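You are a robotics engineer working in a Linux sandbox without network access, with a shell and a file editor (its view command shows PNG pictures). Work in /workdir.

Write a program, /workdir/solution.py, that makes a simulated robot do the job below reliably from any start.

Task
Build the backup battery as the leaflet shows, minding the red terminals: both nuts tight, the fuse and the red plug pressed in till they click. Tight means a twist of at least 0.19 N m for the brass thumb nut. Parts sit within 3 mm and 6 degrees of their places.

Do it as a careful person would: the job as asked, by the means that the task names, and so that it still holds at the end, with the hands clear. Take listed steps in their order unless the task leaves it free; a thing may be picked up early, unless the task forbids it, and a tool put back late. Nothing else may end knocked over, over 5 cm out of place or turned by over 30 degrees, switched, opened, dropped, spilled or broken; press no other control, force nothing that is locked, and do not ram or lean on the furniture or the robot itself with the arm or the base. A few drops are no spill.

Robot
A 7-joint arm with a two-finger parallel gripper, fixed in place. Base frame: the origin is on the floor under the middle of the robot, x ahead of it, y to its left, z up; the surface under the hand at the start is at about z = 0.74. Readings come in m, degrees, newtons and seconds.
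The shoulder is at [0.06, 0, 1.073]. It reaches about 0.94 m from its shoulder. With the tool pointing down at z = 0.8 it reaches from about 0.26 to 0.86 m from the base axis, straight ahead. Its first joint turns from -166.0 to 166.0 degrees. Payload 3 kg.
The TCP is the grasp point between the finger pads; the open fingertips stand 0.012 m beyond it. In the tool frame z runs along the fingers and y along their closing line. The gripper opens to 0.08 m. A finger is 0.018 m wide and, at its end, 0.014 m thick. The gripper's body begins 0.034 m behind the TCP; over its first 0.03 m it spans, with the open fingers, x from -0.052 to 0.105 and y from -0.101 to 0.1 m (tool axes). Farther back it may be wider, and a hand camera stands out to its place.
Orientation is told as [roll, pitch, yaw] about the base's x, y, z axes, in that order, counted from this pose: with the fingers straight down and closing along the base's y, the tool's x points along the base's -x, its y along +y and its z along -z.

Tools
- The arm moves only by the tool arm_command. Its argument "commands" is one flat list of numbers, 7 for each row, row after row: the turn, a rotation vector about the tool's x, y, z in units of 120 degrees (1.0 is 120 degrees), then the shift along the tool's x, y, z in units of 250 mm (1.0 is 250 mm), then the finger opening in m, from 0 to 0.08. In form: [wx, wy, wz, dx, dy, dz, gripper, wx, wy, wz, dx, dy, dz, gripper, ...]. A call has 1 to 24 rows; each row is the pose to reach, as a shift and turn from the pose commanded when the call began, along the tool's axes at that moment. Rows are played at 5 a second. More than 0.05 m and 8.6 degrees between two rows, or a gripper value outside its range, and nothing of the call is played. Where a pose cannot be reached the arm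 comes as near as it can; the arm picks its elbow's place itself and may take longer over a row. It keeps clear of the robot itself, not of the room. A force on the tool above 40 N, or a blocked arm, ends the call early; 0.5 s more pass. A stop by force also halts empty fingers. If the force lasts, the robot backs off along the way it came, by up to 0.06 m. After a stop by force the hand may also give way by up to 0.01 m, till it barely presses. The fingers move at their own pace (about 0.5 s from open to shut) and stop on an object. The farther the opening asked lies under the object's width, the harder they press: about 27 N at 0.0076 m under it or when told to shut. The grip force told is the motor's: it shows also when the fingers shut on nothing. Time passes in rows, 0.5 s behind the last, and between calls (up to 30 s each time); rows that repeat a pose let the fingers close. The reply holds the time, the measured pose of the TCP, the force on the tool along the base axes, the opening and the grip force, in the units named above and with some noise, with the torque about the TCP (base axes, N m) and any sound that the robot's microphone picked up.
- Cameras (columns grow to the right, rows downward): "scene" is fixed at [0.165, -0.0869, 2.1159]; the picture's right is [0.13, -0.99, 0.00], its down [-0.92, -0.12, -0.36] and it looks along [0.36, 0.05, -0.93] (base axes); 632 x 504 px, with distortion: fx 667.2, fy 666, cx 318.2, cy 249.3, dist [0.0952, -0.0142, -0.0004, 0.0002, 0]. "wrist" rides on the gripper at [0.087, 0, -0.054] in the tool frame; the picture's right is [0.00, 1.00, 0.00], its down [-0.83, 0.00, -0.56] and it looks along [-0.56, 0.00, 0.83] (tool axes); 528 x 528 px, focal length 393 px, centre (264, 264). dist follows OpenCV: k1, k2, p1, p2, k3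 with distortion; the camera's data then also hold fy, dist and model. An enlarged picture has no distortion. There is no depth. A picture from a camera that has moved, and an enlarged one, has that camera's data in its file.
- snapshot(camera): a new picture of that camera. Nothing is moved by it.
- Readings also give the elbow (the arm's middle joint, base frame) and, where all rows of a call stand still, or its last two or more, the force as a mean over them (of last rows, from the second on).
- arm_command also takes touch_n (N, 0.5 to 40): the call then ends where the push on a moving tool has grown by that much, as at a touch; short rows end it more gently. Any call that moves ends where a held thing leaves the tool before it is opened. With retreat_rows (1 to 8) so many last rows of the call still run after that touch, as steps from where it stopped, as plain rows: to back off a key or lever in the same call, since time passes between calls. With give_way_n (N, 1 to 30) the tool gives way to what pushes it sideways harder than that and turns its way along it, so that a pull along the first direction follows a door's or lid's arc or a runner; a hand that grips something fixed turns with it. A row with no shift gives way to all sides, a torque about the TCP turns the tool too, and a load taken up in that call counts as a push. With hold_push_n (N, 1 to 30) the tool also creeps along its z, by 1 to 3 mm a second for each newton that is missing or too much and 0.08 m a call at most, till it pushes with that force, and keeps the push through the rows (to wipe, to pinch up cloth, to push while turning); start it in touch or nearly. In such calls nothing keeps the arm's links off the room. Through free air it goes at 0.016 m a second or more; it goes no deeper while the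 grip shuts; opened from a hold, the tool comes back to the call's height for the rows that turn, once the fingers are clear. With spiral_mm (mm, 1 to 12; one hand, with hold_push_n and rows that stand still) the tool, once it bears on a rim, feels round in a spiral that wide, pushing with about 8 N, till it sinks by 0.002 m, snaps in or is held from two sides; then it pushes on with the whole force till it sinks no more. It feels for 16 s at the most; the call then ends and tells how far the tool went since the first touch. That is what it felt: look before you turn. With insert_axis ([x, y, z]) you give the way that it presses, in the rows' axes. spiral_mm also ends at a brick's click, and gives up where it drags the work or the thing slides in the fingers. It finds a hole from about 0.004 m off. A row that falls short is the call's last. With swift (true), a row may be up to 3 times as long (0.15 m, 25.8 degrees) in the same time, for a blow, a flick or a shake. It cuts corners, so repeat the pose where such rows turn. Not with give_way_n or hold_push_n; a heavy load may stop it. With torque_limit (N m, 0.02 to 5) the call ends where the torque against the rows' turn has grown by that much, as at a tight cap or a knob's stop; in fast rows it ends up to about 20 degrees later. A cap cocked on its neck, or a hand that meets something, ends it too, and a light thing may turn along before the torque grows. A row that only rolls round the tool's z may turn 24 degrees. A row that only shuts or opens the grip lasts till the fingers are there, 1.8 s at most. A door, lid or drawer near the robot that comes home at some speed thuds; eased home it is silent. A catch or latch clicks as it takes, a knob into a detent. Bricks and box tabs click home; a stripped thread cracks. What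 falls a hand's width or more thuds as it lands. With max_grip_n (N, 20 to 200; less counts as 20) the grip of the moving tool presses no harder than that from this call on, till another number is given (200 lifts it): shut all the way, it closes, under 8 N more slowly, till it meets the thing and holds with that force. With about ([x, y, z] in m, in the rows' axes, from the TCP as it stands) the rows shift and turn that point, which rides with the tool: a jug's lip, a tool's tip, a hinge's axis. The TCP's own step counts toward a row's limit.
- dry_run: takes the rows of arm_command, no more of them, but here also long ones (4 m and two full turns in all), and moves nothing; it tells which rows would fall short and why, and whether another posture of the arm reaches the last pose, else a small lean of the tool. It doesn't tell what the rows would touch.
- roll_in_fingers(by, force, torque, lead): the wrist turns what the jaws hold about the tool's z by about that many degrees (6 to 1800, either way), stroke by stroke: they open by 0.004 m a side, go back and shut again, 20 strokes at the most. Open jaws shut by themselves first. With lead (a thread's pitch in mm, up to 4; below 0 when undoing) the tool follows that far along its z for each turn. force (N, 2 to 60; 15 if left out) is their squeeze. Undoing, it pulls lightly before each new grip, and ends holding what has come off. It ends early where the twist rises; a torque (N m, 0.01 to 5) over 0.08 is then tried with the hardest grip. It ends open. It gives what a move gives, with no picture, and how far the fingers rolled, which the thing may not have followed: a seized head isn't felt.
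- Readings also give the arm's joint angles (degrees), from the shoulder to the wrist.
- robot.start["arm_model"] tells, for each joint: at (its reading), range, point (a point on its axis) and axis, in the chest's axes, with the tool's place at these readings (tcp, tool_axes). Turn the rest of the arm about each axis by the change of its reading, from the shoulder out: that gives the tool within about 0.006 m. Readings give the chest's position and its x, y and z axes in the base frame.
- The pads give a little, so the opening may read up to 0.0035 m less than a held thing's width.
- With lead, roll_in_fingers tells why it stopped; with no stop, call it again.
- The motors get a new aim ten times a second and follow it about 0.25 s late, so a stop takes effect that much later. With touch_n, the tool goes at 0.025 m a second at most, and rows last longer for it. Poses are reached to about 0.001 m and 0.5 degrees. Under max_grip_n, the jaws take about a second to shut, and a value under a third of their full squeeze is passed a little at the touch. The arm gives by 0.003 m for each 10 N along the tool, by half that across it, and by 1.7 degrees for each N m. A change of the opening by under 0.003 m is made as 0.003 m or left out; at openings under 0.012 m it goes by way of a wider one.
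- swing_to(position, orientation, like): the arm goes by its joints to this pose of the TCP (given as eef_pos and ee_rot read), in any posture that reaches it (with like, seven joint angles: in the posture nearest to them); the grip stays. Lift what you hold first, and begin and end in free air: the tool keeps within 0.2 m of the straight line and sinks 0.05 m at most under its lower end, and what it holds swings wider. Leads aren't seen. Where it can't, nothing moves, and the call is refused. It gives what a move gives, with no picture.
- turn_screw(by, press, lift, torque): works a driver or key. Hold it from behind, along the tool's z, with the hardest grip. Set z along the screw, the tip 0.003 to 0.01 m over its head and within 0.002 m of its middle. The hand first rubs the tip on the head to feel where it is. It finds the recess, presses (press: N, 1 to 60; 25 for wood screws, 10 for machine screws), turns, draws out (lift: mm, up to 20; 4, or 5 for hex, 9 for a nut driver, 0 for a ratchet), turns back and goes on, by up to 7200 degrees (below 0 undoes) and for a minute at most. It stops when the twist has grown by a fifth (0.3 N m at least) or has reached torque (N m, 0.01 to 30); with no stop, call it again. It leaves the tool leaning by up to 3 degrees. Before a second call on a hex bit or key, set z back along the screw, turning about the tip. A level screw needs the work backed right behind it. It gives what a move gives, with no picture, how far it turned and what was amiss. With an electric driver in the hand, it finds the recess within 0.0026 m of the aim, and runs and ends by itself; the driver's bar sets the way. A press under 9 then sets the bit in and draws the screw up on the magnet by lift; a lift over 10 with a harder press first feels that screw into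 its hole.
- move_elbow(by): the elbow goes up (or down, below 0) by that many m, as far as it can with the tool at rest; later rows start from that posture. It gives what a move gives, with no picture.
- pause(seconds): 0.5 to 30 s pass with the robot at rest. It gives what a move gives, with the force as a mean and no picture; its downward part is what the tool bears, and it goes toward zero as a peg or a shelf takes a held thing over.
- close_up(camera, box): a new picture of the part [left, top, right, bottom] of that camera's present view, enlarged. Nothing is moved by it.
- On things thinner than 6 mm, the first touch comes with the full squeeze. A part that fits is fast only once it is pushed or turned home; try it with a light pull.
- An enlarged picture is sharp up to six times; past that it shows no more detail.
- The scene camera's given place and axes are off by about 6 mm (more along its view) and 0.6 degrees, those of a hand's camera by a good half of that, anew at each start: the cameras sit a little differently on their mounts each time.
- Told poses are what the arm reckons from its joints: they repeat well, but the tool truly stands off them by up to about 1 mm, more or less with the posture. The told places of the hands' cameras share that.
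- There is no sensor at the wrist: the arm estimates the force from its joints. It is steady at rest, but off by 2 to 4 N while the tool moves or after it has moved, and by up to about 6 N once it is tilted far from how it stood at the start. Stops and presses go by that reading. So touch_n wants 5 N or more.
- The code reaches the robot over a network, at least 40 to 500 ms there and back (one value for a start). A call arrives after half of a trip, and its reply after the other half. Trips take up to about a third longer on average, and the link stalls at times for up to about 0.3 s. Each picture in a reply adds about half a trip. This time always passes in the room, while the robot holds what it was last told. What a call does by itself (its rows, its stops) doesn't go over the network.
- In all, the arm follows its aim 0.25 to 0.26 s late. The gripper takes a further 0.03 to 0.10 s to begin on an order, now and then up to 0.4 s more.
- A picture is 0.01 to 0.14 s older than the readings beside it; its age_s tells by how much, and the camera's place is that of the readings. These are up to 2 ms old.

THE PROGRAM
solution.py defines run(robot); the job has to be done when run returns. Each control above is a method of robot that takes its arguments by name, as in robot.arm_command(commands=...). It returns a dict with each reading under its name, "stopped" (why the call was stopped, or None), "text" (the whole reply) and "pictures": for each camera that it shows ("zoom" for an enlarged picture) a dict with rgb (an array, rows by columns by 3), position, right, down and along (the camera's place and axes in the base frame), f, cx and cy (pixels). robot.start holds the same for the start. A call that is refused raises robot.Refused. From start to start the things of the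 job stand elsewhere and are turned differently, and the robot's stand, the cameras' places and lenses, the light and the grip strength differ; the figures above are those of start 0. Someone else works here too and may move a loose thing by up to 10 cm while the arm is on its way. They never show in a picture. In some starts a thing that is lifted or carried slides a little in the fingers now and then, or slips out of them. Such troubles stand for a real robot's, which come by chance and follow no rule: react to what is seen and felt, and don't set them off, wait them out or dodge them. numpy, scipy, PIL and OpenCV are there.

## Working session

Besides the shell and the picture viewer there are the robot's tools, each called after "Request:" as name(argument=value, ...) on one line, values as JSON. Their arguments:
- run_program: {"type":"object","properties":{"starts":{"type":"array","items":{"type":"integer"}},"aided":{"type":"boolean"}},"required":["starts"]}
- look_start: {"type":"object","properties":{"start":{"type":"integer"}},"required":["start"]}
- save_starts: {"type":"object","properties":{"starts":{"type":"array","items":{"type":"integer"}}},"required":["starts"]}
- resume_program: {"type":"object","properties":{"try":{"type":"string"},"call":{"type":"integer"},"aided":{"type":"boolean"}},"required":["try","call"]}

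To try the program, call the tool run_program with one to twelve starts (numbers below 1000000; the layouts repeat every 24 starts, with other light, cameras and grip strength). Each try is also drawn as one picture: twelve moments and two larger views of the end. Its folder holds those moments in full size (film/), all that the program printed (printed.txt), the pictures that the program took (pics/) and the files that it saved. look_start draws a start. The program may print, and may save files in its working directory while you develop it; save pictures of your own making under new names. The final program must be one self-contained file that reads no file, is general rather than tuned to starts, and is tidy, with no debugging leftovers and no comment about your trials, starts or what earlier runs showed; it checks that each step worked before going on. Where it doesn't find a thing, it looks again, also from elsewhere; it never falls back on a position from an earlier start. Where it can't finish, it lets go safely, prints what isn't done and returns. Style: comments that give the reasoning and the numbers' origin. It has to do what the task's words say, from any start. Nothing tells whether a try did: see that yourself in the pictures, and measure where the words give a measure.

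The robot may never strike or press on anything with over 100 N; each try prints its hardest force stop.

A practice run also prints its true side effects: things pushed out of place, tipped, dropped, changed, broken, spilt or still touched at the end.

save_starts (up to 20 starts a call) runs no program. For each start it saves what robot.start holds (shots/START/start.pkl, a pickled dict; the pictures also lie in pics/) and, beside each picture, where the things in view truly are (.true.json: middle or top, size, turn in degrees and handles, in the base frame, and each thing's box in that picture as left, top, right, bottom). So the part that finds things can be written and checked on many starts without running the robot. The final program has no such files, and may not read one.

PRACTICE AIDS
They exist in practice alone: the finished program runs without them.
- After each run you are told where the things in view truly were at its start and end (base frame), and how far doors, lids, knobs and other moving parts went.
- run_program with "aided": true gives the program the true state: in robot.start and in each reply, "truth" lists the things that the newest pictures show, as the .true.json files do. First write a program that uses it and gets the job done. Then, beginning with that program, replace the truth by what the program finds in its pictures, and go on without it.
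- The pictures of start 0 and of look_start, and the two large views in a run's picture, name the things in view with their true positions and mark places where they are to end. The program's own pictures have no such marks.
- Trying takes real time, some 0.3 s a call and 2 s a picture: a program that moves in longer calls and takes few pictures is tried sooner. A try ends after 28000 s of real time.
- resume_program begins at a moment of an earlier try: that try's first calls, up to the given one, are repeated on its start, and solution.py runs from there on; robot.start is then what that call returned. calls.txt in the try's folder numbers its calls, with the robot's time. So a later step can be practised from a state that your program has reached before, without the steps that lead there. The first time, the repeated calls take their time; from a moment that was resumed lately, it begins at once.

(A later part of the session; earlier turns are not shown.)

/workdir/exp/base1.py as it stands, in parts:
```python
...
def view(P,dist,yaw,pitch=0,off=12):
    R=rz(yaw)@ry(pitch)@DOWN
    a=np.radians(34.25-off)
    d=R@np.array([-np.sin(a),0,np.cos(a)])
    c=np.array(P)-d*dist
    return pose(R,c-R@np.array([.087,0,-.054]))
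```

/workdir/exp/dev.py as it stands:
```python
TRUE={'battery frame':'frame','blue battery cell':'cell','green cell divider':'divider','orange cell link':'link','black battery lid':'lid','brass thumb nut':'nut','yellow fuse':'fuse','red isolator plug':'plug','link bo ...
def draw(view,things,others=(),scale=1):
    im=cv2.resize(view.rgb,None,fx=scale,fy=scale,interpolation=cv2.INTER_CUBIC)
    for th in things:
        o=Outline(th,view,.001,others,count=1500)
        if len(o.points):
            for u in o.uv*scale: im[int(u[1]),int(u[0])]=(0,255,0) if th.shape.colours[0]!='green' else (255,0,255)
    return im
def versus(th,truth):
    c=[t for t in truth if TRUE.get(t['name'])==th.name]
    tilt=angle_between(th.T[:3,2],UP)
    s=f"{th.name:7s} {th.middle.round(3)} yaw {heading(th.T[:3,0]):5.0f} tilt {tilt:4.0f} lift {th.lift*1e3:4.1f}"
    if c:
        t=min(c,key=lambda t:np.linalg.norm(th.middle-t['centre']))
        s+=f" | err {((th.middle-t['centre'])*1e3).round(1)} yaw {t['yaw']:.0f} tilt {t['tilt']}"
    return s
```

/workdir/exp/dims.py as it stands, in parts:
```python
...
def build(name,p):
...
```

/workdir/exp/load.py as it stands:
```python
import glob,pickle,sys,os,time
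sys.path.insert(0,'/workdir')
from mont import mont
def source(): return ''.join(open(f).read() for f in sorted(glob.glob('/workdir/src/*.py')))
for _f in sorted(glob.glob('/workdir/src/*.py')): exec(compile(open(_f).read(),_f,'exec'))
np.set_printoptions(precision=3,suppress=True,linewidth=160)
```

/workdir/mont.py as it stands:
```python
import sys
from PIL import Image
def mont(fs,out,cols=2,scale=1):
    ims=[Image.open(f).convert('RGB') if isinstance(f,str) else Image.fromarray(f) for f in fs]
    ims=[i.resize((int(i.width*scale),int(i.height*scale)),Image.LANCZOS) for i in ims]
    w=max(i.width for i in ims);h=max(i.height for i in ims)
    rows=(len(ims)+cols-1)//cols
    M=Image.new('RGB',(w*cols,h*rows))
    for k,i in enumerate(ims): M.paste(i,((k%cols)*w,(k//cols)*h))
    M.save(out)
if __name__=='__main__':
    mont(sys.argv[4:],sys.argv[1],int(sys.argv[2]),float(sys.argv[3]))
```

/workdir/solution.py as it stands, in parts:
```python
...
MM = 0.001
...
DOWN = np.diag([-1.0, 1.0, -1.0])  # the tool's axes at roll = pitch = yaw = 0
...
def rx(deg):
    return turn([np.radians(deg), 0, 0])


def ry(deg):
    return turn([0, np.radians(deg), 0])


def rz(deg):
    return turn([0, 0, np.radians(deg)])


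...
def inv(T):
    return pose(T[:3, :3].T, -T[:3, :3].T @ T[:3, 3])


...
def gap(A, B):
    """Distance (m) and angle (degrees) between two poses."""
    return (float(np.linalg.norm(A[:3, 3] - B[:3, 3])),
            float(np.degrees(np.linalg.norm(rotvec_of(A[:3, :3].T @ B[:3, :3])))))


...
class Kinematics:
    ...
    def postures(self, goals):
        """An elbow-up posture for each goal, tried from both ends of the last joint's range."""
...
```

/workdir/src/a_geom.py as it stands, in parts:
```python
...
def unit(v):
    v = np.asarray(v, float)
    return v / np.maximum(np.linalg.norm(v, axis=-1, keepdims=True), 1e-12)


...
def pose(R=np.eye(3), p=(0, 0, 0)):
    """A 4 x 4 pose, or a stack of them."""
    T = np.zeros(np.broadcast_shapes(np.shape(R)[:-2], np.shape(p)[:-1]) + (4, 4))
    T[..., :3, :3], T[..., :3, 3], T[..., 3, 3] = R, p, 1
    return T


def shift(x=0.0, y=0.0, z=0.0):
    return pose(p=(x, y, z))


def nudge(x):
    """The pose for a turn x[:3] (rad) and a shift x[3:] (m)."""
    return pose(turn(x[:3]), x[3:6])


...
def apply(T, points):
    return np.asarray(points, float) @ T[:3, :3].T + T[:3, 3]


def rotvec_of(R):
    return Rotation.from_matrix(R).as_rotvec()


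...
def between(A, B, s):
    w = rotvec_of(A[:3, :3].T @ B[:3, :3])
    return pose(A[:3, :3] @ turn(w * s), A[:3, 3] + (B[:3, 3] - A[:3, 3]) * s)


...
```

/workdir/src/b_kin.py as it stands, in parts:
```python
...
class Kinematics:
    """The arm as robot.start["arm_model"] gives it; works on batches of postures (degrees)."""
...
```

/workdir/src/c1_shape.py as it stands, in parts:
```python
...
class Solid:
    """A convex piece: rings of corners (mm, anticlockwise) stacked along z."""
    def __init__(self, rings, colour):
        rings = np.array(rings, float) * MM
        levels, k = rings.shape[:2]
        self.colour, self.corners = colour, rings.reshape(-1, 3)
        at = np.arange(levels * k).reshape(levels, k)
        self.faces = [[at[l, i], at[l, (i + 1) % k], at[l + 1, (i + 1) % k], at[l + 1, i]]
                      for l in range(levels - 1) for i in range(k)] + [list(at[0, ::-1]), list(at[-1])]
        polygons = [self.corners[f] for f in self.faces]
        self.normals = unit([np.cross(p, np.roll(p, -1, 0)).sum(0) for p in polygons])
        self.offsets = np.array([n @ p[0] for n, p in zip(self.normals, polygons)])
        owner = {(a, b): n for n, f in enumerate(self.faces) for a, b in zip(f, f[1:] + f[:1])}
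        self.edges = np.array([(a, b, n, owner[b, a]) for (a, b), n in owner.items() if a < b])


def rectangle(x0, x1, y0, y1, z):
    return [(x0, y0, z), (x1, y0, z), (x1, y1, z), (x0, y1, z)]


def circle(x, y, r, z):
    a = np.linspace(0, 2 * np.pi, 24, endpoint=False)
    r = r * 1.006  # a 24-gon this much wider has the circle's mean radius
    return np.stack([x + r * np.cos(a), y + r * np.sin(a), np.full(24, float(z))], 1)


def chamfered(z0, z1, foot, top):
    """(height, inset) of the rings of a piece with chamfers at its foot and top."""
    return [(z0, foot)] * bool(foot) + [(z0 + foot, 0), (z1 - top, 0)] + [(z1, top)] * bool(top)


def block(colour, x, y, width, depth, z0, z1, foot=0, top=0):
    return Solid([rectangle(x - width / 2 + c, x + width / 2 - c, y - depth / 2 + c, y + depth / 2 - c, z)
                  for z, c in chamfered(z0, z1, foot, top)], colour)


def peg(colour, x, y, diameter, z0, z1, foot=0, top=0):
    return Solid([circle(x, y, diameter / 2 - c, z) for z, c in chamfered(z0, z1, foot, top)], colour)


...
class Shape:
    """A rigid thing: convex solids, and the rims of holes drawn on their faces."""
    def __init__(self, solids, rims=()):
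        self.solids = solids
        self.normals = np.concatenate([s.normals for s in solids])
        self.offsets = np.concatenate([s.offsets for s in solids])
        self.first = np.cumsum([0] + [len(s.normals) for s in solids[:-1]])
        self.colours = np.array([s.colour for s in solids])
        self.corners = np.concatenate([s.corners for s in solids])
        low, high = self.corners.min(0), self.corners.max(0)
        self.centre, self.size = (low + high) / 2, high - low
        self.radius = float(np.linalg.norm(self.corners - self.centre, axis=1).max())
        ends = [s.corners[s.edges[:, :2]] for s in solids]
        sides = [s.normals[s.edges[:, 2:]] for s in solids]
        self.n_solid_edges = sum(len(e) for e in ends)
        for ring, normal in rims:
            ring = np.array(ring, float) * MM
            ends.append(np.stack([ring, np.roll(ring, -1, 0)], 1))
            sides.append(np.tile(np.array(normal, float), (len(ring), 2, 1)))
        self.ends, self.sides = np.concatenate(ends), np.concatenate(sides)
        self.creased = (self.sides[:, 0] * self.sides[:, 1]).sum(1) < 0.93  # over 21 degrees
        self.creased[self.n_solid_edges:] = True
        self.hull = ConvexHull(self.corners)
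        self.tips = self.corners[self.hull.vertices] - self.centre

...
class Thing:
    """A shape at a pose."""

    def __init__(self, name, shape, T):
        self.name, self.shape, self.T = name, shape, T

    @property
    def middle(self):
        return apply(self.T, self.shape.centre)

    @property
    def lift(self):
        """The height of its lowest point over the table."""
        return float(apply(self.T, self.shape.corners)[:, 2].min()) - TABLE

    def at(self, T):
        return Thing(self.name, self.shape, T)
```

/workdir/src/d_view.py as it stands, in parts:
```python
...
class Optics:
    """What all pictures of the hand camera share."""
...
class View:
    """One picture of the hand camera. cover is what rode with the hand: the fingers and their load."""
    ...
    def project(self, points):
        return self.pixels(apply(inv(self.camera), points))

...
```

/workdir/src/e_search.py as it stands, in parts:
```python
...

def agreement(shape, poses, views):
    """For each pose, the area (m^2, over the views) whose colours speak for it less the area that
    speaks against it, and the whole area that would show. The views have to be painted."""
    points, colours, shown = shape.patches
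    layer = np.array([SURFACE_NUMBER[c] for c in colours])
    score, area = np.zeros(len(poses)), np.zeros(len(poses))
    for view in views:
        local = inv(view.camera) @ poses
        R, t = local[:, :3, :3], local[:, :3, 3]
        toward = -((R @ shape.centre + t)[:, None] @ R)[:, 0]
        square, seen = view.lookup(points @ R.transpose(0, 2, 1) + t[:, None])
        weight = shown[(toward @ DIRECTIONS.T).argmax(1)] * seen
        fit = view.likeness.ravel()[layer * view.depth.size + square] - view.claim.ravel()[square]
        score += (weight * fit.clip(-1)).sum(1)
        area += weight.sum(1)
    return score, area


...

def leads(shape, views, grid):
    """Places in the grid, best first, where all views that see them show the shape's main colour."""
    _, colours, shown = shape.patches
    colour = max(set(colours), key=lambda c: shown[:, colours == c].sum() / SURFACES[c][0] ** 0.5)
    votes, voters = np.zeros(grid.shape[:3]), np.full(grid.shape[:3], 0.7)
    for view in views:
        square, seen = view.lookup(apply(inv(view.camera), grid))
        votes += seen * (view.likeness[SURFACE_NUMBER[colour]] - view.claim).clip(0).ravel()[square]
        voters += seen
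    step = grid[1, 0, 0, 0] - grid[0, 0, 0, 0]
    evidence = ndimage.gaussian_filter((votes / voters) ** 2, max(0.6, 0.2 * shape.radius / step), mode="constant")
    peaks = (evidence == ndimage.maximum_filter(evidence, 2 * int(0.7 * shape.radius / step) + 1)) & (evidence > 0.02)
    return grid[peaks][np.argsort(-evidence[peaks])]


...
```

```bash
cd /workdir
python3 - <<'EOF'
s=open('src/c1_shape.py').read()
s=s.replace('''        rings = np.array(rings, float) * MM
        levels, k = rings.shape[:2]
        self.colour, self.corners = colour, rings.reshape(-1, 3)
''','''        self.rings, self.colour = np.array(rings, float), colour
        levels, k = self.rings.shape[:2]
        self.corners = self.rings.reshape(-1, 3) * MM
''')
s=s.replace('''if a < b])


def rectangle''','''if a < b])

    def moved(self, T):
        return Solid(apply(T, self.rings * MM) / MM, self.colour)

    def boxes(self):
        """Boxes that fill it, each as its middle and three half edges: one, or four for a round piece."""
        z = unit(self.rings[-1].mean(0) - self.rings[0].mean(0))
        x = unit(self.rings[0, 1] - self.rings[0, 0])
        axes = np.array([x, np.cross(z, x), z])
        low, high = (self.corners @ axes.T).min(0), (self.corners @ axes.T).max(0)
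        middle, half = (low + high) / 2 @ axes, (high - low) / 2
        if self.rings.shape[1] == 4 or half[0] < 4 * MM:
            return [np.vstack([middle, axes * half[:, None]])]
        return [np.vstack([middle, rz(a) @ axes * (half * (0.96, 0.4, 1))[:, None]]) for a in (0, 45, 90, 135)]


def rectangle''')
s=s.replace('''        self.hull = ConvexHull(self.corners)
''','''        self.boxes = np.concatenate([s.boxes() for s in solids])
        self.hull = ConvexHull(self.corners)
''')
s=s.replace('''    def __init__(self, name, shape, T):
        self.name, self.shape, self.T = name, shape, T
''','''    def __init__(self, name, shape, T):
        self.name, self.shape, self.T = name, shape, T
        self.views = []  # those taken of it since it last moved
''')
s=s.replace('''    def at(self, T):
        return Thing(self.name, self.shape, T)
''','''    @property
    def corners(self):
        return apply(self.T, self.shape.tips + self.shape.centre)

    def at(self, T):
        return Thing(self.name, self.shape, T)


def joined(things, T):
    """The things as one shape, in the axes of T."""
    return Shape([solid.moved(inv(T) @ thing.T) for thing in things for solid in thing.shape.solids])
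''')
s=s.replace("float(apply(self.T, self.shape.corners)[:, 2].min())","float(self.corners[:, 2].min())")
open('src/c1_shape.py','w').write(s)
s=open('src/e_search.py').read()
s=s.replace('''def agreement(shape, poses, views):
    """For each pose, the area (m^2, over the views) whose colours speak for it less the area that
    speaks against it, and the whole area that would show. The views have to be painted."""''','''def agreement(shape, poses, views, rivals=1.0):
    """For each pose, the area (m^2, over the views) whose colours speak for it less the area that
    speaks against it, and the whole area that would show. What the things painted into the views
    explain is taken off, unless rivals is 0."""''')
s=s.replace("- view.claim.ravel()[square]\n        score","- rivals * view.claim.ravel()[square]\n        score")
s=s.replace("def leads(shape, views, grid):","def leads(shape, views, grid, allowed):")
s=s.replace("    peaks = (evidence == ndimage.maximum_filter(evidence, 2 * int(0.7 * shape.radius / step) + 1)) & (evidence > 0.02)\n",
"    evidence *= allowed[..., None]\n    peaks = (evidence == ndimage.maximum_filter(evidence, 2 * int(0.7 * shape.radius / step) + 1)) & (evidence > 0.02)\n")
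open('src/e_search.py','w').write(s)
EOF
cat > src/f_hand.py <<'EOF'


# ---------------------------------------------------------------- the hand and its clearance
# In mm and in the tool's axes, from the robot's description and from pictures of the hand.

PAD_MIDDLE, PAD_HALF, TIP = 2.8, 9, 12
FINGER = Shape([block("black", 0, 7.25, 18, 14.5, -6.5, TIP), block("white", 0, 13.5, 21, 15, -15, -6.5),
                block("white", 0, 18.5, 21, 16, -34.5, -15)])
PALM = Shape([block("white", 0, 0, 41, 202, -52, -34.5), block("white", 0, 0, 50, 204, -80, -52),
              block("white", 0, 0, 64, 204, -127, -80), block("black", -36, 0, 32, 36, -85, -46),
              block("black", 0, 0, 26, 26, -13, 13).moved(pose(ry(-34), (0.093, 0, -0.067))),  # the camera
              block("black", 0, 0, 64, 22, -7, 7).moved(pose(ry(-21), (0.054, 0, -0.085))),  # its strut
              peg("white", 0, 0, 180, -152, -112), peg("white", 0, 0, 130, -280, -152)])
TABLE_TOP = Thing("table", Shape([block("table", 0, 0, 3000, 3000, -100, 0)]), shift(z=TABLE))
FAR = 30 * MM  # clearances are told up to this


def fingers(T, opening):
    return [Thing("finger", FINGER, T @ pose(rz(a)) @ shift(y=opening / 2)) for a in (0, 180)]


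def hand(opening):
    return fingers(np.eye(4), opening) + [Thing("palm", PALM, np.eye(4))]


def placed_boxes(boxes, T):
    boxes = boxes @ np.swapaxes(T[..., None, :3, :3], -1, -2)
    boxes[..., 0, :] += T[..., None, :3, 3]
    return boxes


def boxes_of(things):
    return np.concatenate([placed_boxes(thing.shape.boxes, thing.T) for thing in things])


def clearance(poses, moving, fixed, sweep=(0, 0, 0), far=FAR):
    """For each pose, the least gap between the moving things (given in its axes), swept along a
    line, and the fixed ones. Two boxes and a sweep are apart along a normal of two of their edges."""
    poses = np.reshape(poses, (-1, 4, 4))
    sweep = np.broadcast_to(sweep, (len(poses), 3)) / 2
    moving, fixed = boxes_of(moving), boxes_of(fixed)
    first, second = np.triu_indices(7, 1)
    result = np.full(len(poses), far)
    for start in range(0, len(poses), 200):
        a, s = placed_boxes(moving, poses[start:start + 200]), sweep[start:start + 200]
        a[:, :, 0] += s[:, None]
        reach_a, reach_b = np.abs(a[:, :, 1:]).sum(2) + np.abs(s)[:, None] + far, np.abs(fixed[:, 1:]).sum(1)
        around = ((fixed[:, 0] - reach_b < (a[:, :, 0] + reach_a).max((0, 1)))
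                  & (fixed[:, 0] + reach_b > (a[:, :, 0] - reach_a).min((0, 1)))).all(1)
        b, reach_b = fixed[around], reach_b[around]
        i, j, k = np.nonzero((np.abs(a[:, :, None, 0] - b[:, 0]) < reach_a[:, :, None] + reach_b).all(-1))
        edges = np.concatenate([a[i, j, 1:], b[k, 1:], s[i, None]], 1)
        normals = np.cross(edges[:, first], edges[:, second])
        length = np.linalg.norm(normals, axis=2)
        gaps = np.abs(normals @ (a[i, j, 0] - b[k, 0])[..., None])[..., 0]
        gaps -= np.abs(normals @ edges.transpose(0, 2, 1)).sum(2)
        np.minimum.at(result, start + i, np.where(length > 1e-10, gaps / (length + 1e-20), -1).max(1))
    return result


# ---------------------------------------------------------------- grips
# For each part, the pairs of faces that the pads can take: the turn about the part's z from its y
# to the closing line, the width, the faces' breadth, their lower and upper ends, the heights to
# aim at (all mm), and a cost for the less handy pairs.

FACES = {
    "cell": [(0, 56, 27, 0, 87, (76, 55), 0), (90, 27, 56, 0, 87, (76, 50), 1)],
    "divider": [(0, 16, 2.6, 77, 100, (90,), 0), (90, 2.6, 16, 60, 100, (90,), 1), (0, 55, 2.6, 0, 75, (62,), 2)],
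    "link": [(90, 14, 14, 5, 25, (16,), 0), (0, 14, 14, 5, 25, (16,), 0)],
    "lid": [(90, 12, 46, 17, 40, (31,), 0), (0, 48, 12, 17, 40, (31,), 0.3), (0, 70, 40, 0, 16, (8,), 3)],
    "nut": [(a, 25, 12, 4, 17, (10,), 0) for a in (0, 45, 90, 135)],
    "fuse": [(0, 29, 9, 11, 31, (22,), 0), (90, 9, 27, 11, 31, (23,), 0.3)],
    "plug": [(0, 30, 7, 17, 36.5, (27,), 0), (90, 7, 28, 17, 36.5, (28,), 0.3)],
}


class Grips:
    """Tool poses in a part's axes, with the width between the pads and a cost."""

    def __init__(self, poses, widths, costs):
        self.poses, self.widths, self.costs = np.array(poses), np.array(widths), np.array(costs)


def grips_on(name):
    """All round each pair of faces in steps of 6 degrees, with the pads on the middle or off it."""
    pad = np.array([(x, 0, z + PAD_MIDDLE) for x in np.linspace(-8.5, 8.5, 18) for z in np.linspace(-8.5, 8.5, 18)])
    part = [Thing(name, SHAPES[name], np.eye(4))]
    poses, widths, costs = [], [], []
    for spin, width, breadth, low, high, heights, extra in FACES[name]:
        full = min(breadth, 2 * PAD_HALF) * min(high - low, 2 * PAD_HALF)
        found = []
        for flip, lean, height, back, aside in itertools.product(
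                (0, 180), range(-180, 180, 6), heights, (0, 3, 6), (0, -4, 4, -7, 7, -9.5, 9.5)):
            R = ry(lean) @ rz(flip) @ DOWN
            p = np.array([aside, 0, height]) - R[:, 2] * (PAD_MIDDLE + back)
            x, _, z = (pad @ R.T + p).T
            touching = (np.abs(x) < breadth / 2) & (z > low) & (z < high)
            share = min(1, touching.sum() / full)
            # Off the middle only where the part lies low and the tool has to lean over it.
            if share > 0.22 and (aside == 0 or back == 0 and breadth < 15 and 20 < lean * np.sign(aside) < 160):
                cost = 1.5 * (1 - share) + 0.05 * (back + abs(aside)) + 0.02 * (heights[0] - height) + extra
                found.append((pose(rz(spin)) @ pose(R, p * MM), cost))
        free = clearance([T for T, _ in found], hand((width + 4) * MM), part, far=2 * MM) > 1 * MM
        for T, cost in itertools.compress(found, free):
            poses.append(T)
            widths.append(width * MM)
            costs.append(cost)
    return Grips(poses, widths, costs)
EOF
cat > tmp/t.py <<'EOF'
exec(open('/workdir/exp/load.py').read());exec(open('/workdir/exp/dev.py').read())
for n in FACES:
    t=time.time();g=grips_on(n);print(n,len(g.poses),np.unique(g.widths,return_counts=True),round(time.time()-t,2))
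print(PALM.boxes[4:6]*1e3)
EOF
python3 tmp/t.py
```

```text
cell 776 (array([0.027, 0.056]), array([316, 460])) 0.32
divider 1270 (array([0.003, 0.016, 0.055]), array([226, 504, 540])) 0.24
link 922 (array([0.014]), array([922])) 0.16
lid 440 (array([0.012, 0.048, 0.07 ]), array([114, 210, 116])) 0.3
nut 2544 (array([0.025]), array([2544])) 0.4
fuse 996 (array([0.009, 0.029]), array([360, 636])) 0.15
plug 816 (array([0.007, 0.03 ]), array([180, 636])) 0.16
[[[ 93.      0.    -67.   ]
  [ 10.777   0.      7.27 ]
  [  0.     13.     -0.   ]
  [ -7.27    0.     10.777]]

 [[ 54.      0.    -85.   ]
  [ 29.875   0.     11.468]
  [  0.     11.     -0.   ]
  [ -2.509   0.      6.535]]]
```

```bash
cd /workdir; cat > src/g_arm.py <<'EOF'


# ---------------------------------------------------------------- moving the arm

class Setback(Exception):
    """Something went amiss that a new look and a new try may mend."""


class Arm:
    GUARD = 10  # N: clear of the 2 to 6 N by which the force is misjudged in motion

    def __init__(self, robot):
        self.robot, self.state, self.kin = robot, robot.start, Kinematics(robot.start)
        self.asked = self.opening

    @property
    def T(self):
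        return pose(Rotation.from_euler("xyz", self.state["ee_rot"], degrees=True).as_matrix() @ DOWN,
                    self.state["eef_pos"])

    @property
    def q(self):
        return np.array(self.state["joint angles"], float)

    @property
    def opening(self):
        return float(self.state["opening"])

    def call(self, control, **arguments):
        """Work one of the robot's controls. Tells whether it ran through without a stop."""
        try:
            self.state = getattr(self.robot, control)(**arguments)
        except self.robot.Refused as refusal:
            raise Setback(f"{control} was refused: {refusal}") from None
        return not self.state["stopped"]

    def play(self, poses, **options):
        """One row for each pose."""
        origin = self.T
        for first in range(0, len(poses), 24):
            local = inv(origin) @ np.array(poses[first:first + 24])
            rows = np.column_stack([np.degrees(rotvec_of(local[:, :3, :3])) / 120, local[:, :3, 3] / 0.25,
                                    np.full(len(local), self.asked)])
            if not self.call("arm_command", commands=rows.ravel().tolist(), **options):
                return False
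            origin = origin @ local[-1]
        return True

    def move(self, *goals, step=0.03, **options):
        """Straight from goal to goal, at step (m) a row."""
        poses = [self.T]
        for goal in goals:
            start = poses[-1]
            distance, angle = gap(start, goal)
            n = int(max(distance / step, angle / 7)) + 1
            poses += [between(start, goal, (k + 1) / n) for k in range(n)]
        return self.play(poses[1:], **options)

    def feel(self, *goals, force=GUARD):
        """Like move, but slowly, and ending at a touch."""
        return self.move(*goals, step=0.01, touch_n=force)

    def trim(self, goal):
        """Take out what the arm has left of its way."""
        for _ in range(3):
            distance, angle = gap(self.T, goal)
            if distance < 0.2 * MM and angle < 0.15 or not self.feel(goal):
                break

    def swing(self, T, q):
        return self.call("swing_to", position=T[:3, 3].tolist(), like=q.tolist(),
                         orientation=Rotation.from_matrix(T[:3, :3] @ DOWN).as_euler("xyz", degrees=True).tolist())

    def set_jaws(self, opening):
        self.asked = float(np.clip(opening, 0, 0.08))
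        self.play([self.T] * 3)
EOF
cat > tmp/t.py <<'EOF'
exec(open('/workdir/exp/load.py').read());exec(open('/workdir/exp/dev.py').read())
for S in range(12):
    s=pickle.load(open(f'/workdir/shots/{S}/start.pkl','rb'));p=s['pictures']['wrist']
    class R: start=s
    a=Arm(R);v=View(p,Optics());C=inv(a.T)@v.told
    print(S,s['eef_pos'],s['ee_rot'],C[:3,3],C[:3,2],v.f,v.middle,v.size)
print(p['position'],p['right'],p['along'])
EOF
python3 tmp/t.py
```

```text
0 [0.414, -0.1812, 1.0258] [0.0, 0.0, 0.0] [ 0.087  0.    -0.053] [-0.563  0.     0.827] 392.7 [264. 264.] [528 528]
1 [0.3825, 0.2991, 1.0946] [0.1, 0.0, 0.0] [ 0.087 -0.001 -0.053] [-0.562  0.001  0.827] 392.7 [264. 264.] [528 528]
2 [0.3605, -0.1583, 1.1064] [0.0, 0.1, 0.0] [ 0.086  0.    -0.053] [-0.563  0.001  0.827] 392.7 [264. 264.] [528 528]
3 [0.2204, 0.4905, 1.1219] [0.0, 0.0, 0.1] [ 0.086  0.001 -0.053] [-0.561 -0.002  0.828] 392.7 [264. 264.] [528 528]
4 [0.2029, 0.4619, 1.0248] [0.0, 0.0, 0.0] [ 0.086 -0.001 -0.053] [-0.563 -0.001  0.826] 392.7 [264. 264.] [528 528]
5 [0.397, 0.0611, 1.0923] [0.0, 0.0, 0.0] [ 0.086  0.    -0.053] [-0.562  0.001  0.827] 392.7 [264. 264.] [528 528]
6 [0.3032, 0.3788, 1.1194] [0.0, 0.0, 0.0] [ 0.087  0.001 -0.053] [-0.562  0.     0.827] 392.7 [264. 264.] [528 528]
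7 [0.2942, -0.3043, 1.1081] [-0.1, 0.1, 0.1] [ 0.087 -0.    -0.053] [-0.563 -0.001  0.827] 392.7 [264. 264.] [528 528]
8 [0.2785, 0.3974, 1.1188] [0.0, 0.0, 0.0] [ 0.086  0.    -0.053] [-0.562  0.001  0.827] 392.7 [264. 264.] [528 528]
9 [0.445, 0.3244, 1.0647] [0.0, 0.0, 0.0] [ 0.087 -0.    -0.053] [-0.562 -0.     0.827] 392.7 [264. 264.] [528 528]
10 [0.5274, -0.0026, 1.0525] [0.0, 0.0, -0.1] [ 0.086  0.    -0.053] [-0.563 -0.     0.826] 392.7 [264. 264.] [528 528]
11 [0.3993, 0.1257, 1.0891] [0.0, 0.0, 0.0] [ 0.086  0.001 -0.053] [-0.564 -0.001  0.826] 392.7 [264. 264.] [528 528]
[0.313 0.126 1.142] [ 0.     1.    -0.001] [ 0.564 -0.001 -0.826]
```

```bash
cd /workdir; cat > tmp/t.py <<'EOF'
exec(open('/workdir/exp/load.py').read());exec(open('/workdir/exp/dev.py').read())
for S in (31,8):
  vs,truth=pickle.load(open(f'tmp/survey_{S}.pkl','rb'))
  for x in vs[:-1]:
    v=View(x['pic'],Optics());C=inv(x['T'])@v.told
    print(S,C[:3,3]*1e3,np.degrees(rotvec_of(C[:3,:3])),list(x['pic']['position']),x['pic']['age_s'])
EOF
python3 tmp/t.py | sed 's/np.float64//g'
```

```text
31 [ 86.167   0.281 -53.417] [-26.927 -26.836  86.938] [(0.2406), (-0.3559), (1.2431)] 0.026
31 [ 86.33   -0.284 -53.147] [-26.947 -26.832  87.117] [(0.3472), (-0.2527), (1.2428)] 0.026
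31 [ 85.984  -0.346 -53.201] [-27.046 -26.886  87.168] [(0.4123), (-0.1181), (1.242)] 0.035
31 [ 86.189  -0.184 -53.285] [-26.963 -26.949  87.107] [(0.4278), (0.0305), (1.2423)] 0.048
31 [ 86.084  -0.306 -53.36 ] [-26.859 -26.98   87.064] [(0.3924), (0.174), (1.2424)] 0.048
31 [ 86.477  -0.628 -53.132] [-26.82  -26.954  87.104] [(0.309), (0.2987), (1.2428)] 0.024
31 [ 86.544  -0.567 -52.806] [-26.768 -26.849  87.154] [(0.1884), (0.3857), (1.2424)] 0.036
31 [ 86.195  -0.213 -53.039] [-26.749 -26.949  87.058] [(0.6249), (0.2792), (1.1969)] 0.038
31 [ 86.634   0.557 -52.487] [-27.055 -27.219  87.117] [(0.6823), (0.0482), (1.1972)] 0.048
31 [ 86.159   0.659 -53.654] [-26.979 -26.978  87.063] [(0.6576), (-0.1876), (1.1978)] 0.05
31 [ 86.654   1.724 -53.495] [-26.859 -26.912  86.808] [(0.5536), (-0.4008), (1.1972)] 0.026
8 [ 86.278   0.321 -53.335] [-26.863 -26.667  87.109] [(0.4194), (-0.0881), (1.242)] 0.039
8 [ 85.997   0.11  -53.382] [-26.917 -26.765  87.021] [(0.4253), (0.0605), (1.2428)] 0.046
8 [ 86.095   0.14  -52.944] [-27.018 -26.75   87.066] [(0.3779), (0.202), (1.2423)] 0.017
8 [ 85.952  -0.154 -53.495] [-26.909 -26.789  87.111] [(0.2864), (0.3197), (1.2427)] 0.015
8 [ 86.247  -0.233 -53.009] [-26.947 -26.772  87.135] [(0.1599), (0.3978), (1.2426)] 0.033
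8 [ 86.339  -0.701 -53.065] [-26.962 -26.898  86.935] [(0.0138), (0.4281), (1.242)] 0.031
8 [ 86.593  -0.698 -53.722] [-26.852 -26.914  87.101] [(-0.1331), (0.4073), (1.2427)] 0.022
8 [ 86.608   0.432 -53.269] [-26.892 -26.851  87.045] [(0.6035), (0.3228), (1.1973)] 0.024
8 [ 86.322   0.387 -53.083] [-26.941 -26.707  87.038] [(0.6766), (0.0975), (1.1968)] 0.045
8 [ 86.227   0.589 -53.27 ] [-26.801 -26.799  87.033] [(0.6696), (-0.1403), (1.1977)] 0.016
```

```bash
cd /workdir; cat > build.py <<'EOF'
"""build.py            -> solution.py from src/
   build.py a.py b.py  -> the same, with development files appended"""
import glob,sys
s=''.join(open(f).read() for f in sorted(glob.glob('/workdir/src/*.py')))
for f in sys.argv[1:]: s+='\n\n'+open(f).read()
compile(s,'solution.py','exec');open('/workdir/solution.py','w').write(s);print(s.count('\n'),'lines')
EOF
cat > tmp/x.py <<'EOF'
def run(robot):
    np.set_printoptions(precision=2,suppress=True,linewidth=160)
    a=Arm(robot)
    def rep(tag,G):
        D=inv(G)@a.T;print(tag,a.state['t'],D[:3,3]*1e3,np.degrees(rotvec_of(D[:3,:3])),a.state['wrist_force'],a.state['stopped'])
    def snap(G):
        s=robot.snapshot(camera='wrist');v=View(s['pictures']['wrist'],Optics())
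        if 'eef_pos' in s: a.state=s
        rep(' snap',G);C=inv(a.T)@v.told;print('     cam',C[:3,3]*1e3,np.degrees(rotvec_of(C[:3,:3])))
    G=pose(rz(60)@ry(10)@DOWN,(.65,.1,1.05));q,ok=a.kin.postures(G)
    a.swing(G,q[0]);rep('swing',G);print(a.q-q[0])
    for i in range(4): snap(G)
    a.call('pause',seconds=1);rep('pause',G);snap(G)
    for i in range(3): a.feel(G);rep('feel',G)
    for d in (.3,.6,1.5,1.2,5):
        H=shift(x=d*MM)@G;a.feel(H);rep(f'step {d}',H)
    for d in (.2,.5,0):
        H=G@pose(rx(d));a.feel(H);rep(f'rot {d}',H)
    H=shift(z=-.08)@G;a.feel(H);rep('down',H);a.call('pause',seconds=.5);rep('pause',H);print(a.state['text'])
    a.move(G);rep('up',G);a.call('pause',seconds=.5);rep('pause',G)
    a.set_jaws(.03);print(a.state['t'],a.opening);rep('jaw',G);a.set_jaws(0);print(a.state['t'],a.opening);a.set_jaws(.06);print(a.state['t'],a.opening);rep('jaw',G)
EOF
python3 build.py tmp/x.py
```

```text
974 lines
```

Request:
run_program(starts=[0])

```text
start 0: the program ran to its end; ended at 28 s after 25 calls; force stops 0; side effects: none; picture: runs/007_start0/film.png
truly, at the start (base frame, m): battery frame middle [0.643, -0.114, 0.821], turned -88.0 degrees; blue battery cell middle [0.621, 0.326, 0.79], turned -75.0 degrees; blue battery cell middle [0.581, 0.108, 0.79], turned 83.0 degrees; blue battery cell middle [0.762, 0.168, 0.79], turned -168.0 degrees; blue battery cell middle [0.578, 0.268, 0.79], turned 90.0 degrees; green cell divider middle [0.669, 0.164, 0.796], turned -85.0 degrees; orange cell link middle [0.48, -0.413, 0.753], turned -170.0 degrees; green cell divider middle [0.673, 0.121, 0.796], turned -85.0 degrees; orange cell link middle [0.74, -0.192, 0.753], turned -6.0 degrees; green cell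 divider middle [0.676, 0.084, 0.796], turned -85.0 degrees; orange cell link middle [0.756, -0.143, 0.753], turned -152.0 degrees; black battery lid middle [0.878, -0.243, 0.764], turned -4.0 degrees; brass thumb nut middle [0.59, 0.016, 0.748], turned -86.0 degrees; brass thumb nut middle [0.556, -0.122, 0.748], turned -64.0 degrees; yellow fuse middle [0.641, 0.019, 0.744], turned -65.0 degrees; red isolator plug middle [0.461, -0.355, 0.749], turned 105.0 degrees
truly, at the end (base frame, m): battery frame middle [0.643, -0.114, 0.821], turned -88.0 degrees; blue battery cell middle [0.621, 0.326, 0.79], turned -75.0 degrees; blue battery cell middle [0.581, 0.108, 0.79], turned 83.0 degrees; blue battery cell middle [0.762, 0.168, 0.79], turned -168.0 degrees; blue battery cell middle [0.578, 0.268, 0.79], turned 90.0 degrees; green cell divider middle [0.669, 0.164, 0.796], turned -85.0 degrees; orange cell link middle [0.48, -0.413, 0.753], turned -170.0 degrees; green cell divider middle [0.673, 0.121, 0.796], turned -85.0 degrees; orange cell link middle [0.74, -0.192, 0.753], turned -6.0 degrees; green cell divider middle [0.676, 0.084, 0.796], turned -85.0 degrees; orange cell link middle [0.756, -0.143, 0.753], turned -152.0 degrees; black battery lid middle [0.878, -0.243, 0.764], turned -4.0 degrees; brass thumb nut middle [0.59, 0.016, 0.748], turned -86.0 degrees; brass thumb nut middle [0.556, -0.122, 0.748], turned -64.0 degrees; yellow fuse middle [0.641, 0.019, 0.744], turned -65.0 degrees; red isolator plug middle [0.461, -0.355, 0.749], turned 105.0 degrees
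swing 2.9 [ 0.12 -0.27 -0.28] [ 0.08 -0.1   0.1 ] [-0.1, 0.2, -0.5] None
[ 1.29 -0.14 -1.47  0.21  0.41 -0.24 -0.23]
 snap 2.9 [ 0.12 -0.27 -0.28] [ 0.08 -0.1   0.1 ] [-0.1, 0.2, -0.5] None
     cam [ 86.6    0.49 -53.2 ] [-26.88 -26.86  87.07]
 snap 2.9 [ 0.12 -0.27 -0.28] [ 0.08 -0.1   0.1 ] [-0.1, 0.2, -0.5] None
     cam [ 86.62   0.49 -53.3 ] [-26.87 -26.86  87.07]
 snap 2.9 [ 0.12 -0.27 -0.28] [ 0.08 -0.1   0.1 ] [-0.1, 0.2, -0.5] None
     cam [ 86.62   0.49 -53.3 ] [-26.87 -26.85  87.07]
 snap 2.9 [ 0.12 -0.27 -0.28] [ 0.08 -0.1   0.1 ] [-0.1, 0.2, -0.5] None
     cam [ 86.62   0.49 -53.3 ] [-26.87 -26.85  87.07]
pause 5.5 [ 1.05 -0.91 -0.32] [ 0.08 -0.1   0.1 ] [0.0, 0.6, 0.5] None
 snap 5.5 [ 1.05 -0.91 -0.32] [ 0.08 -0.1   0.1 ] [0.0, 0.6, 0.5] None
     cam [ 86.6    0.71 -53.1 ] [-26.87 -26.85  87.06]
feel 7.3 [-1.16  0.51  0.3 ] [ 0.08 -0.1   0.1 ] [0.4, 0.1, -0.9] None
feel 8.2 [-0.22 -0.07 -0.34] [-0.3  0.2  0. ] [1.4, 0.9, -0.5] None
feel 9.1 [-0.13  0.01 -0.53] [ 0.17 -0.1  -0.39] [1.8, 1.4, -0.2] None
step 0.3 9.9 [-0.11  0.45  0.79] [ 0.08 -0.1   0.1 ] [0.1, 1.7, 0.8] None
step 0.6 10.8 [1.11 0.16 0.2 ] [-0.3  0.2  0. ] [1.7, 1.6, -0.6] None
step 1.5 11.7 [-0.49  0.08 -0.29] [ 0.08 -0.1   0.1 ] [1.3, 1.5, -0.2] None
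step 1.2 12.5 [-0.52 -0.23 -0.5 ] [ 0.08 -0.1   0.1 ] [1.4, 1.5, -0.2] None
step 5 13.4 [0.72 0.08 0.84] [ 0.08 -0.1   0.1 ] [0.9, 0.9, 0.5] None
rot 0.2 14.4 [-0.31  0.2  -0.26] [-0.15  0.4  -0.3 ] [1.2, 0.2, 0.3] None
rot 0.5 15.2 [ 0.37 -0.69  0.27] [ 0.13 -0.   -0.2 ] [0.1, 0.6, -0.5] None
rot 0 16.1 [-0.64  0.13  0.09] [-0.2 -0.1 -0. ] [1.7, 0.5, 0.7] None
down 20.0 [ 0.26 -0.1  -0.46] [-0.2 -0.1 -0. ] [-0.8, -0.1, 1.1] None
pause 21.2 [ 0.26  0.04 -0.67] [-0.1 -0.1 -0. ] [-0.9, -0.1, 1.2] None
t: 21.2
eef_pos: [0.6499, 0.0999, 0.9707]
ee_rot: [0.1, 9.9, 60.0]
wrist_force: [-0.9, -0.1, 1.2]
mean force: [-0.91, -0.17, 1.16]
torque: [-0.03, -0.12, -0.05]
opening: 0.08
grip_force: 0.0
joint angles: [13.0, 18.2, -1.6, 108.2, -7.8, 60.5, -44.2]
elbow: [0.2331, 0.0379, 1.3469]
chest position: [-0.0002, -0.0001, 1.073]
chest axes: [[1.0, 0.0, 0.0], [0.0, 1.0, 0.0], [0.0, 0.0, 1.0]]
up 22.4 [0.52 0.23 0.5 ] [0.47 0.   0.2 ] [0.5, 1.9, -1.5] None
pause 23.6 [0.4  0.28 0.68] [0.47 0.   0.2 ] [0.5, 1.9, -1.2] None
25.1 0.0299
jaw 25.1 [0.4  0.28 0.68] [0.47 0.   0.2 ] [0.3, 1.8, -1.2] None
26.6 0.0
28.3 0.0603
jaw 28.3 [0.4  0.28 0.68] [0.47 0.   0.2 ] [0.4, 1.8, -1.0] None
```

```bash
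cd /workdir; cat > tmp/x.py <<'EOF'
def run(robot):
    np.set_printoptions(precision=2,suppress=True,linewidth=160)
    a=Arm(robot);log=open('/workdir/tmp/log.txt','w')
    G=pose(rz(0)@DOWN,(.578,.268,.93));q,ok=a.kin.postures(G)
    a.swing(shift(z=.08)@G,q[0]);a.move(G);a.call('pause',seconds=1)
    P=np.array([.578,.268,.83]);ref={}
    v=View(robot.snapshot(camera='wrist')['pictures']['wrist'],Optics());u=v.project(P);box=[u[0]-80,u[1]-80,u[0]+80,u[1]+80]
    cmd=np.zeros(3)
    def snap(tag):
        s=robot.close_up(camera='wrist',box=[float(b) for b in box]);v=View(s['pictures']['zoom'],Optics())
        g=cv2.cvtColor(v.rgb,cv2.COLOR_RGB2GRAY).astype(np.float32)[150:380,60:470]
        if not ref: ref.update(g=g,u=v.project(P),T=a.T,C=v.told,keys=list(s));print(list(s),file=log)
        W=np.eye(2,3,dtype=np.float32);W[:,2]=v.project(P)-ref['u']
        try: W=cv2.findTransformECC(ref['g'],g,W,cv2.MOTION_TRANSLATION)[1]
        except Exception: pass
        sc=np.linalg.norm(P-v.eye)/v.f*1e3;D=inv(ref['T'])@a.T;E=inv(ref['C'])@v.told
        print(f'{tag:6s} cmd',cmd,'read',D[:3,3]*1e3,np.degrees(rotvec_of(D[:3,:3])),'cam',ref['T'][:3,:3].T@(v.told[:3,3]-ref['C'][:3,3])*1e3,'told px',-(v.project(P)-ref['u'])*sc,'seen',-W[:,2]*sc,file=log,flush=True)
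    snap('0')
    def step(d,**kw):
        cmd[:]+=d;a.call('arm_command',commands=[0,0,0,*(np.array(d)*MM/.25).tolist(),.08],**kw);snap('step')
    for i in range(3): a.call('pause',seconds=.5);snap('pause')
    for i in range(3): step((0,0,0))
    for i in range(6): step((0,.3,0))
    for i in range(6): step((0,-.3,0))
    for i in range(3): step((0,1,0),touch_n=10)
    for i in range(3): step((0,-1,0),touch_n=10)
    for i in range(3): step((.5,0,0),touch_n=10)
    step((-1.5,0,0));step((0,0,-3));step((0,0,3))
EOF
python3 build.py tmp/x.py
```

```text
981 lines
```

Request:
run_program(starts=[0])

```text
start 0: the program ran to its end; ended at 40 s after 65 calls; force stops 0; side effects: none; picture: runs/008_start0/film.png
truly, at the start (base frame, m): battery frame middle [0.643, -0.114, 0.821], turned -88.0 degrees; blue battery cell middle [0.621, 0.326, 0.79], turned -75.0 degrees; blue battery cell middle [0.581, 0.108, 0.79], turned 83.0 degrees; blue battery cell middle [0.762, 0.168, 0.79], turned -168.0 degrees; blue battery cell middle [0.578, 0.268, 0.79], turned 90.0 degrees; green cell divider middle [0.669, 0.164, 0.796], turned -85.0 degrees; orange cell link middle [0.48, -0.413, 0.753], turned -170.0 degrees; green cell divider middle [0.673, 0.121, 0.796], turned -85.0 degrees; orange cell link middle [0.74, -0.192, 0.753], turned -6.0 degrees; green cell divider middle [0.676, 0.084, 0.796], turned -85.0 degrees; orange cell link middle [0.756, -0.143, 0.753], turned -152.0 degrees; black battery lid middle [0.878, -0.243, 0.764], turned -4.0 degrees; brass thumb nut middle [0.59, 0.016, 0.748], turned -86.0 degrees; brass thumb nut middle [0.556, -0.122, 0.748], turned -64.0 degrees; yellow fuse middle [0.641, 0.019, 0.744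], turned -65.0 degrees; red isolator plug middle [0.461, -0.355, 0.749], turned 105.0 degrees
truly, at the end (base frame, m): battery frame middle [0.643, -0.114, 0.821], turned -88.0 degrees; blue battery cell middle [0.621, 0.326, 0.79], turned -75.0 degrees; blue battery cell middle [0.581, 0.108, 0.79], turned 83.0 degrees; blue battery cell middle [0.762, 0.168, 0.79], turned -168.0 degrees; blue battery cell middle [0.578, 0.268, 0.79], turned 90.0 degrees; green cell divider middle [0.669, 0.164, 0.796], turned -85.0 degrees; orange cell link middle [0.48, -0.413, 0.753], turned -170.0 degrees; green cell divider middle [0.673, 0.121, 0.796], turned -85.0 degrees; orange cell link middle [0.74, -0.192, 0.753], turned -6.0 degrees; green cell divider middle [0.676, 0.084, 0.796], turned -85.0 degrees; orange cell link middle [0.756, -0.143, 0.753], turned -152.0 degrees; black battery lid middle [0.878, -0.243, 0.764], turned -4.0 degrees; brass thumb nut middle [0.59, 0.016, 0.748], turned -86.0 degrees; brass thumb nut middle [0.556, -0.122, 0.748], turned -64.0 degrees; yellow fuse middle [0.641, 0.019, 0.744], turned -65.0 degrees; red isolator plug middle [0.461, -0.355, 0.749], turned 105.0 degrees
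```

```bash
cd /workdir; cat tmp/log.txt
```

```text
['stopped', 'text', '3.30 times; it has an f, cx and cy of its own', 'pictures']
0      cmd [0. 0. 0.] read [0. 0. 0.] [-0.  0.  0.] cam [0. 0. 0.] told px [-0. -0.] seen [-0. -0.]
pause  cmd [0. 0. 0.] read [0. 0. 0.] [-0.  0.  0.] cam [0. 0. 0.] told px [-0. -0.] seen [-0.01  0.02]
pause  cmd [0. 0. 0.] read [0. 0. 0.] [-0.  0.  0.] cam [0. 0. 0.] told px [-0. -0.] seen [-0.01  0.02]
pause  cmd [0. 0. 0.] read [0. 0. 0.] [-0.  0.  0.] cam [0. 0. 0.] told px [ 0.01 -0.  ] seen [0.01 0.01]
step   cmd [0. 0. 0.] read [0. 0. 0.] [-0.  0.  0.] cam [0. 0. 0.] told px [-0. -0.] seen [-0.    0.01]
step   cmd [0. 0. 0.] read [0. 0. 0.] [-0.  0.  0.] cam [0. 0. 0.] told px [-0. -0.] seen [-0.    0.02]
step   cmd [0. 0. 0.] read [0. 0. 0.] [-0.  0.  0.] cam [0. 0. 0.] told px [-0. -0.] seen [-0.01  0.02]
step   cmd [0.  0.3 0. ] read [0.   1.1  0.11] [-0.  0.  0.] cam [0.2  0.9  0.41] told px [ 0.87 -0.35] seen [ 1.02 -0.13]
step   cmd [0.  0.6 0. ] read [-0.1   1.    0.11] [-0.  0.  0.] cam [0.2  0.9  0.31] told px [ 0.87 -0.3 ] seen [ 0.99 -0.11]
step   cmd [0.  0.9 0. ] read [-0.1   1.    0.11] [-0.  0.  0.] cam [0.2  0.9  0.31] told px [ 0.87 -0.3 ] seen [ 1.  -0.1]
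step   cmd [0.  1.2 0. ] read [ 0.4   2.2  -0.08] [-0.  0.  0.] cam [0.5  2.   0.21] told px [ 2.   -0.51] seen [ 2.03 -0.23]
step   cmd [0.  1.5 0. ] read [0.4  2.1  0.02] [-0.  0.  0.] cam [0.4  2.   0.31] told px [ 1.99 -0.49] seen [ 1.95 -0.23]
step   cmd [0.  1.8 0. ] read [0.4  2.1  0.02] [-0.  0.  0.] cam [0.4  2.   0.21] told px [ 2.   -0.44] seen [ 1.95 -0.23]
step   cmd [0.  1.5 0. ] read [0.4  2.1  0.02] [-0.1  0.   0. ] cam [0.4  2.   0.21] told px [ 1.99 -0.43] seen [ 1.96 -0.22]
step   cmd [0.  1.2 0. ] read [0.4  2.1  0.02] [-0.  0.  0.] cam [0.4  2.   0.21] told px [ 2.   -0.43] seen [ 1.97 -0.23]
step   cmd [0.  0.9 0. ] read [0.4  2.1  0.02] [-0.  0.  0.] cam [0.4  2.   0.21] told px [ 2.   -0.43] seen [ 1.95 -0.22]
step   cmd [0.  0.6 0. ] read [0.   0.9  0.21] [-0.1  0.   0. ] cam [0.   0.8  0.11] told px [ 0.78 -0.01] seen [ 0.95 -0.09]
step   cmd [0.  0.3 0. ] read [0.   1.   0.21] [-0.  0.  0.] cam [0.   0.9  0.21] told px [ 0.88 -0.06] seen [ 0.96 -0.12]
step   cmd [ 0. -0.  0.] read [0.   1.   0.21] [-0.  0.  0.] cam [0.   0.9  0.21] told px [ 0.88 -0.06] seen [ 0.98 -0.11]
step   cmd [0. 1. 0.] read [0.   1.   0.21] [-0.  0.  0.] cam [0.   0.9  0.11] told px [ 0.88 -0.  ] seen [ 0.97 -0.09]
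step   cmd [0. 2. 0.] read [0.   2.3  0.02] [-0.  0.  0.] cam [0.2  2.5  0.12] told px [ 2.51 -0.19] seen [ 2.37 -0.12]
step   cmd [0. 3. 0.] read [ 0.51  3.5  -0.07] [-0.  0.  0.] cam [0.31 3.5  0.12] told px [ 3.48 -0.29] seen [ 3.31 -0.29]
step   cmd [0. 2. 0.] read [0.3  2.2  0.02] [-0.1  0.   0. ] cam [0.2  2.2  0.12] told px [ 2.18 -0.17] seen [ 2.22 -0.15]
step   cmd [0. 1. 0.] read [0.   1.2  0.11] [-0.1  0.   0. ] cam [-0.2   1.    0.01] told px [0.95 0.25] seen [1.23 0.01]
step   cmd [0. 0. 0.] read [-0.2  0.4  0. ] [-0.1  0.   0. ] cam [-0.1  0.3  0.2] told px [0.32 0.01] seen [0.25 0.17]
step   cmd [0.5 0.  0. ] read [ 1.1  0.1 -0.1] [-0.1  0.   0. ] cam [ 1. -0.  0.] told px [ 0.02 -0.81] seen [ 0.26 -0.72]
step   cmd [1. 0. 0.] read [ 1.   0.1 -0.1] [-0.  0.  0.] cam [ 0.9 -0.   0.1] told px [ 0.   -0.78] seen [ 0.2  -0.71]
step   cmd [1.5 0.  0. ] read [2.  0.1 0. ] [-0.1  0.   0. ] cam [ 2.1  -0.01  0.2 ] told px [ 0.01 -1.81] seen [ 0.14 -1.56]
step   cmd [0. 0. 0.] read [ 0.1  0.5 -0.3] [-0.  0.  0.] cam [0.2 0.4 0.1] told px [ 0.43 -0.18] seen [ 0.37 -0.04]
step   cmd [ 0.  0. -3.] read [ 0.31  0.42 -3.3 ] [-0.1  0.   0. ] cam [ 0.31  0.42 -3.1 ] told px [0.47 1.39] seen [0.57 1.53]
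step   cmd [0. 0. 0.] read [0.4 0.2 0.6] [0.  0.1 0. ] cam [0.3  0.49 0.7 ] told px [ 0.48 -0.64] seen [ 0.3  -0.51]
```

```bash
cd /workdir; cat > tmp/x.py <<'EOF'
def run(robot):
    np.set_printoptions(precision=2,suppress=True,linewidth=160)
    a=Arm(robot);log=open('/workdir/tmp/log.txt','w');rng=np.random.default_rng(0)
    G=pose(rz(30)@DOWN,(.62,.1,1.0));q,ok=a.kin.postures(G)
    a.swing(G,q[0]);C=[G]
    def err():
        return np.r_[(a.T[:3,3]-C[0][:3,3])*1e3,np.degrees(rotvec_of(a.T[:3,:3]@C[0][:3,:3].T))]
    def rows(Ts,**kw):
        L=inv(C[0])@np.array(Ts);a.call('arm_command',commands=np.column_stack([np.degrees(rotvec_of(L[:,:3,:3]))/120,L[:,:3,3]/.25,np.full(len(L),.08)]).ravel().tolist(),**kw);C[0]=Ts[-1]
        return err()
    print('swing',err(),file=log)
    def series(tag,f,n=10):
        E=np.array([f() for i in range(n)]);print(tag,'mean',E.mean(0),'sd',E.std(0),'t',a.state['t'],file=log,flush=True);return E
    rnd=lambda s,r:G@nudge(np.r_[rng.normal(size=3)*np.radians(r),unit(rng.normal(size=3))*s*MM])
    print(series('5mm',lambda:rows([rnd(5,0)])),file=log)
    series('5mm rot',lambda:rows([rnd(5,.3)]))
    series('5mm rot hold',lambda:rows([rnd(5,.3)]*3))
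    series('20mm rot',lambda:rows([rnd(15,1)]))
    def down(**kw):
        H=rnd(3,.3);rows([shift(z=.008)@H]);return rows([H],**kw)
    print(series('down8 touch',lambda:down(touch_n=10)),file=log)
    series('down8',lambda:down())
    def same(**kw):
        rows([shift(z=.008)@G]);return rows([G],**kw)
    print(series('same',lambda:same(touch_n=10),5),file=log)
    print(series('descend',lambda:rows([shift(z=-.005)@C[0]],touch_n=10),12),file=log)
    for k in range(4):
        G=pose(rz(30+40*k)@ry(5*k)@DOWN,(.5+.07*k,.2,1.05));q,ok=a.kin.postures(G);a.swing(G,q[0]);C[0]=G
        print('swing',err(),file=log)
        series(' after',lambda:rows([rnd(5,0)]),6)
EOF
python3 build.py tmp/x.py
```

```text
983 lines
```

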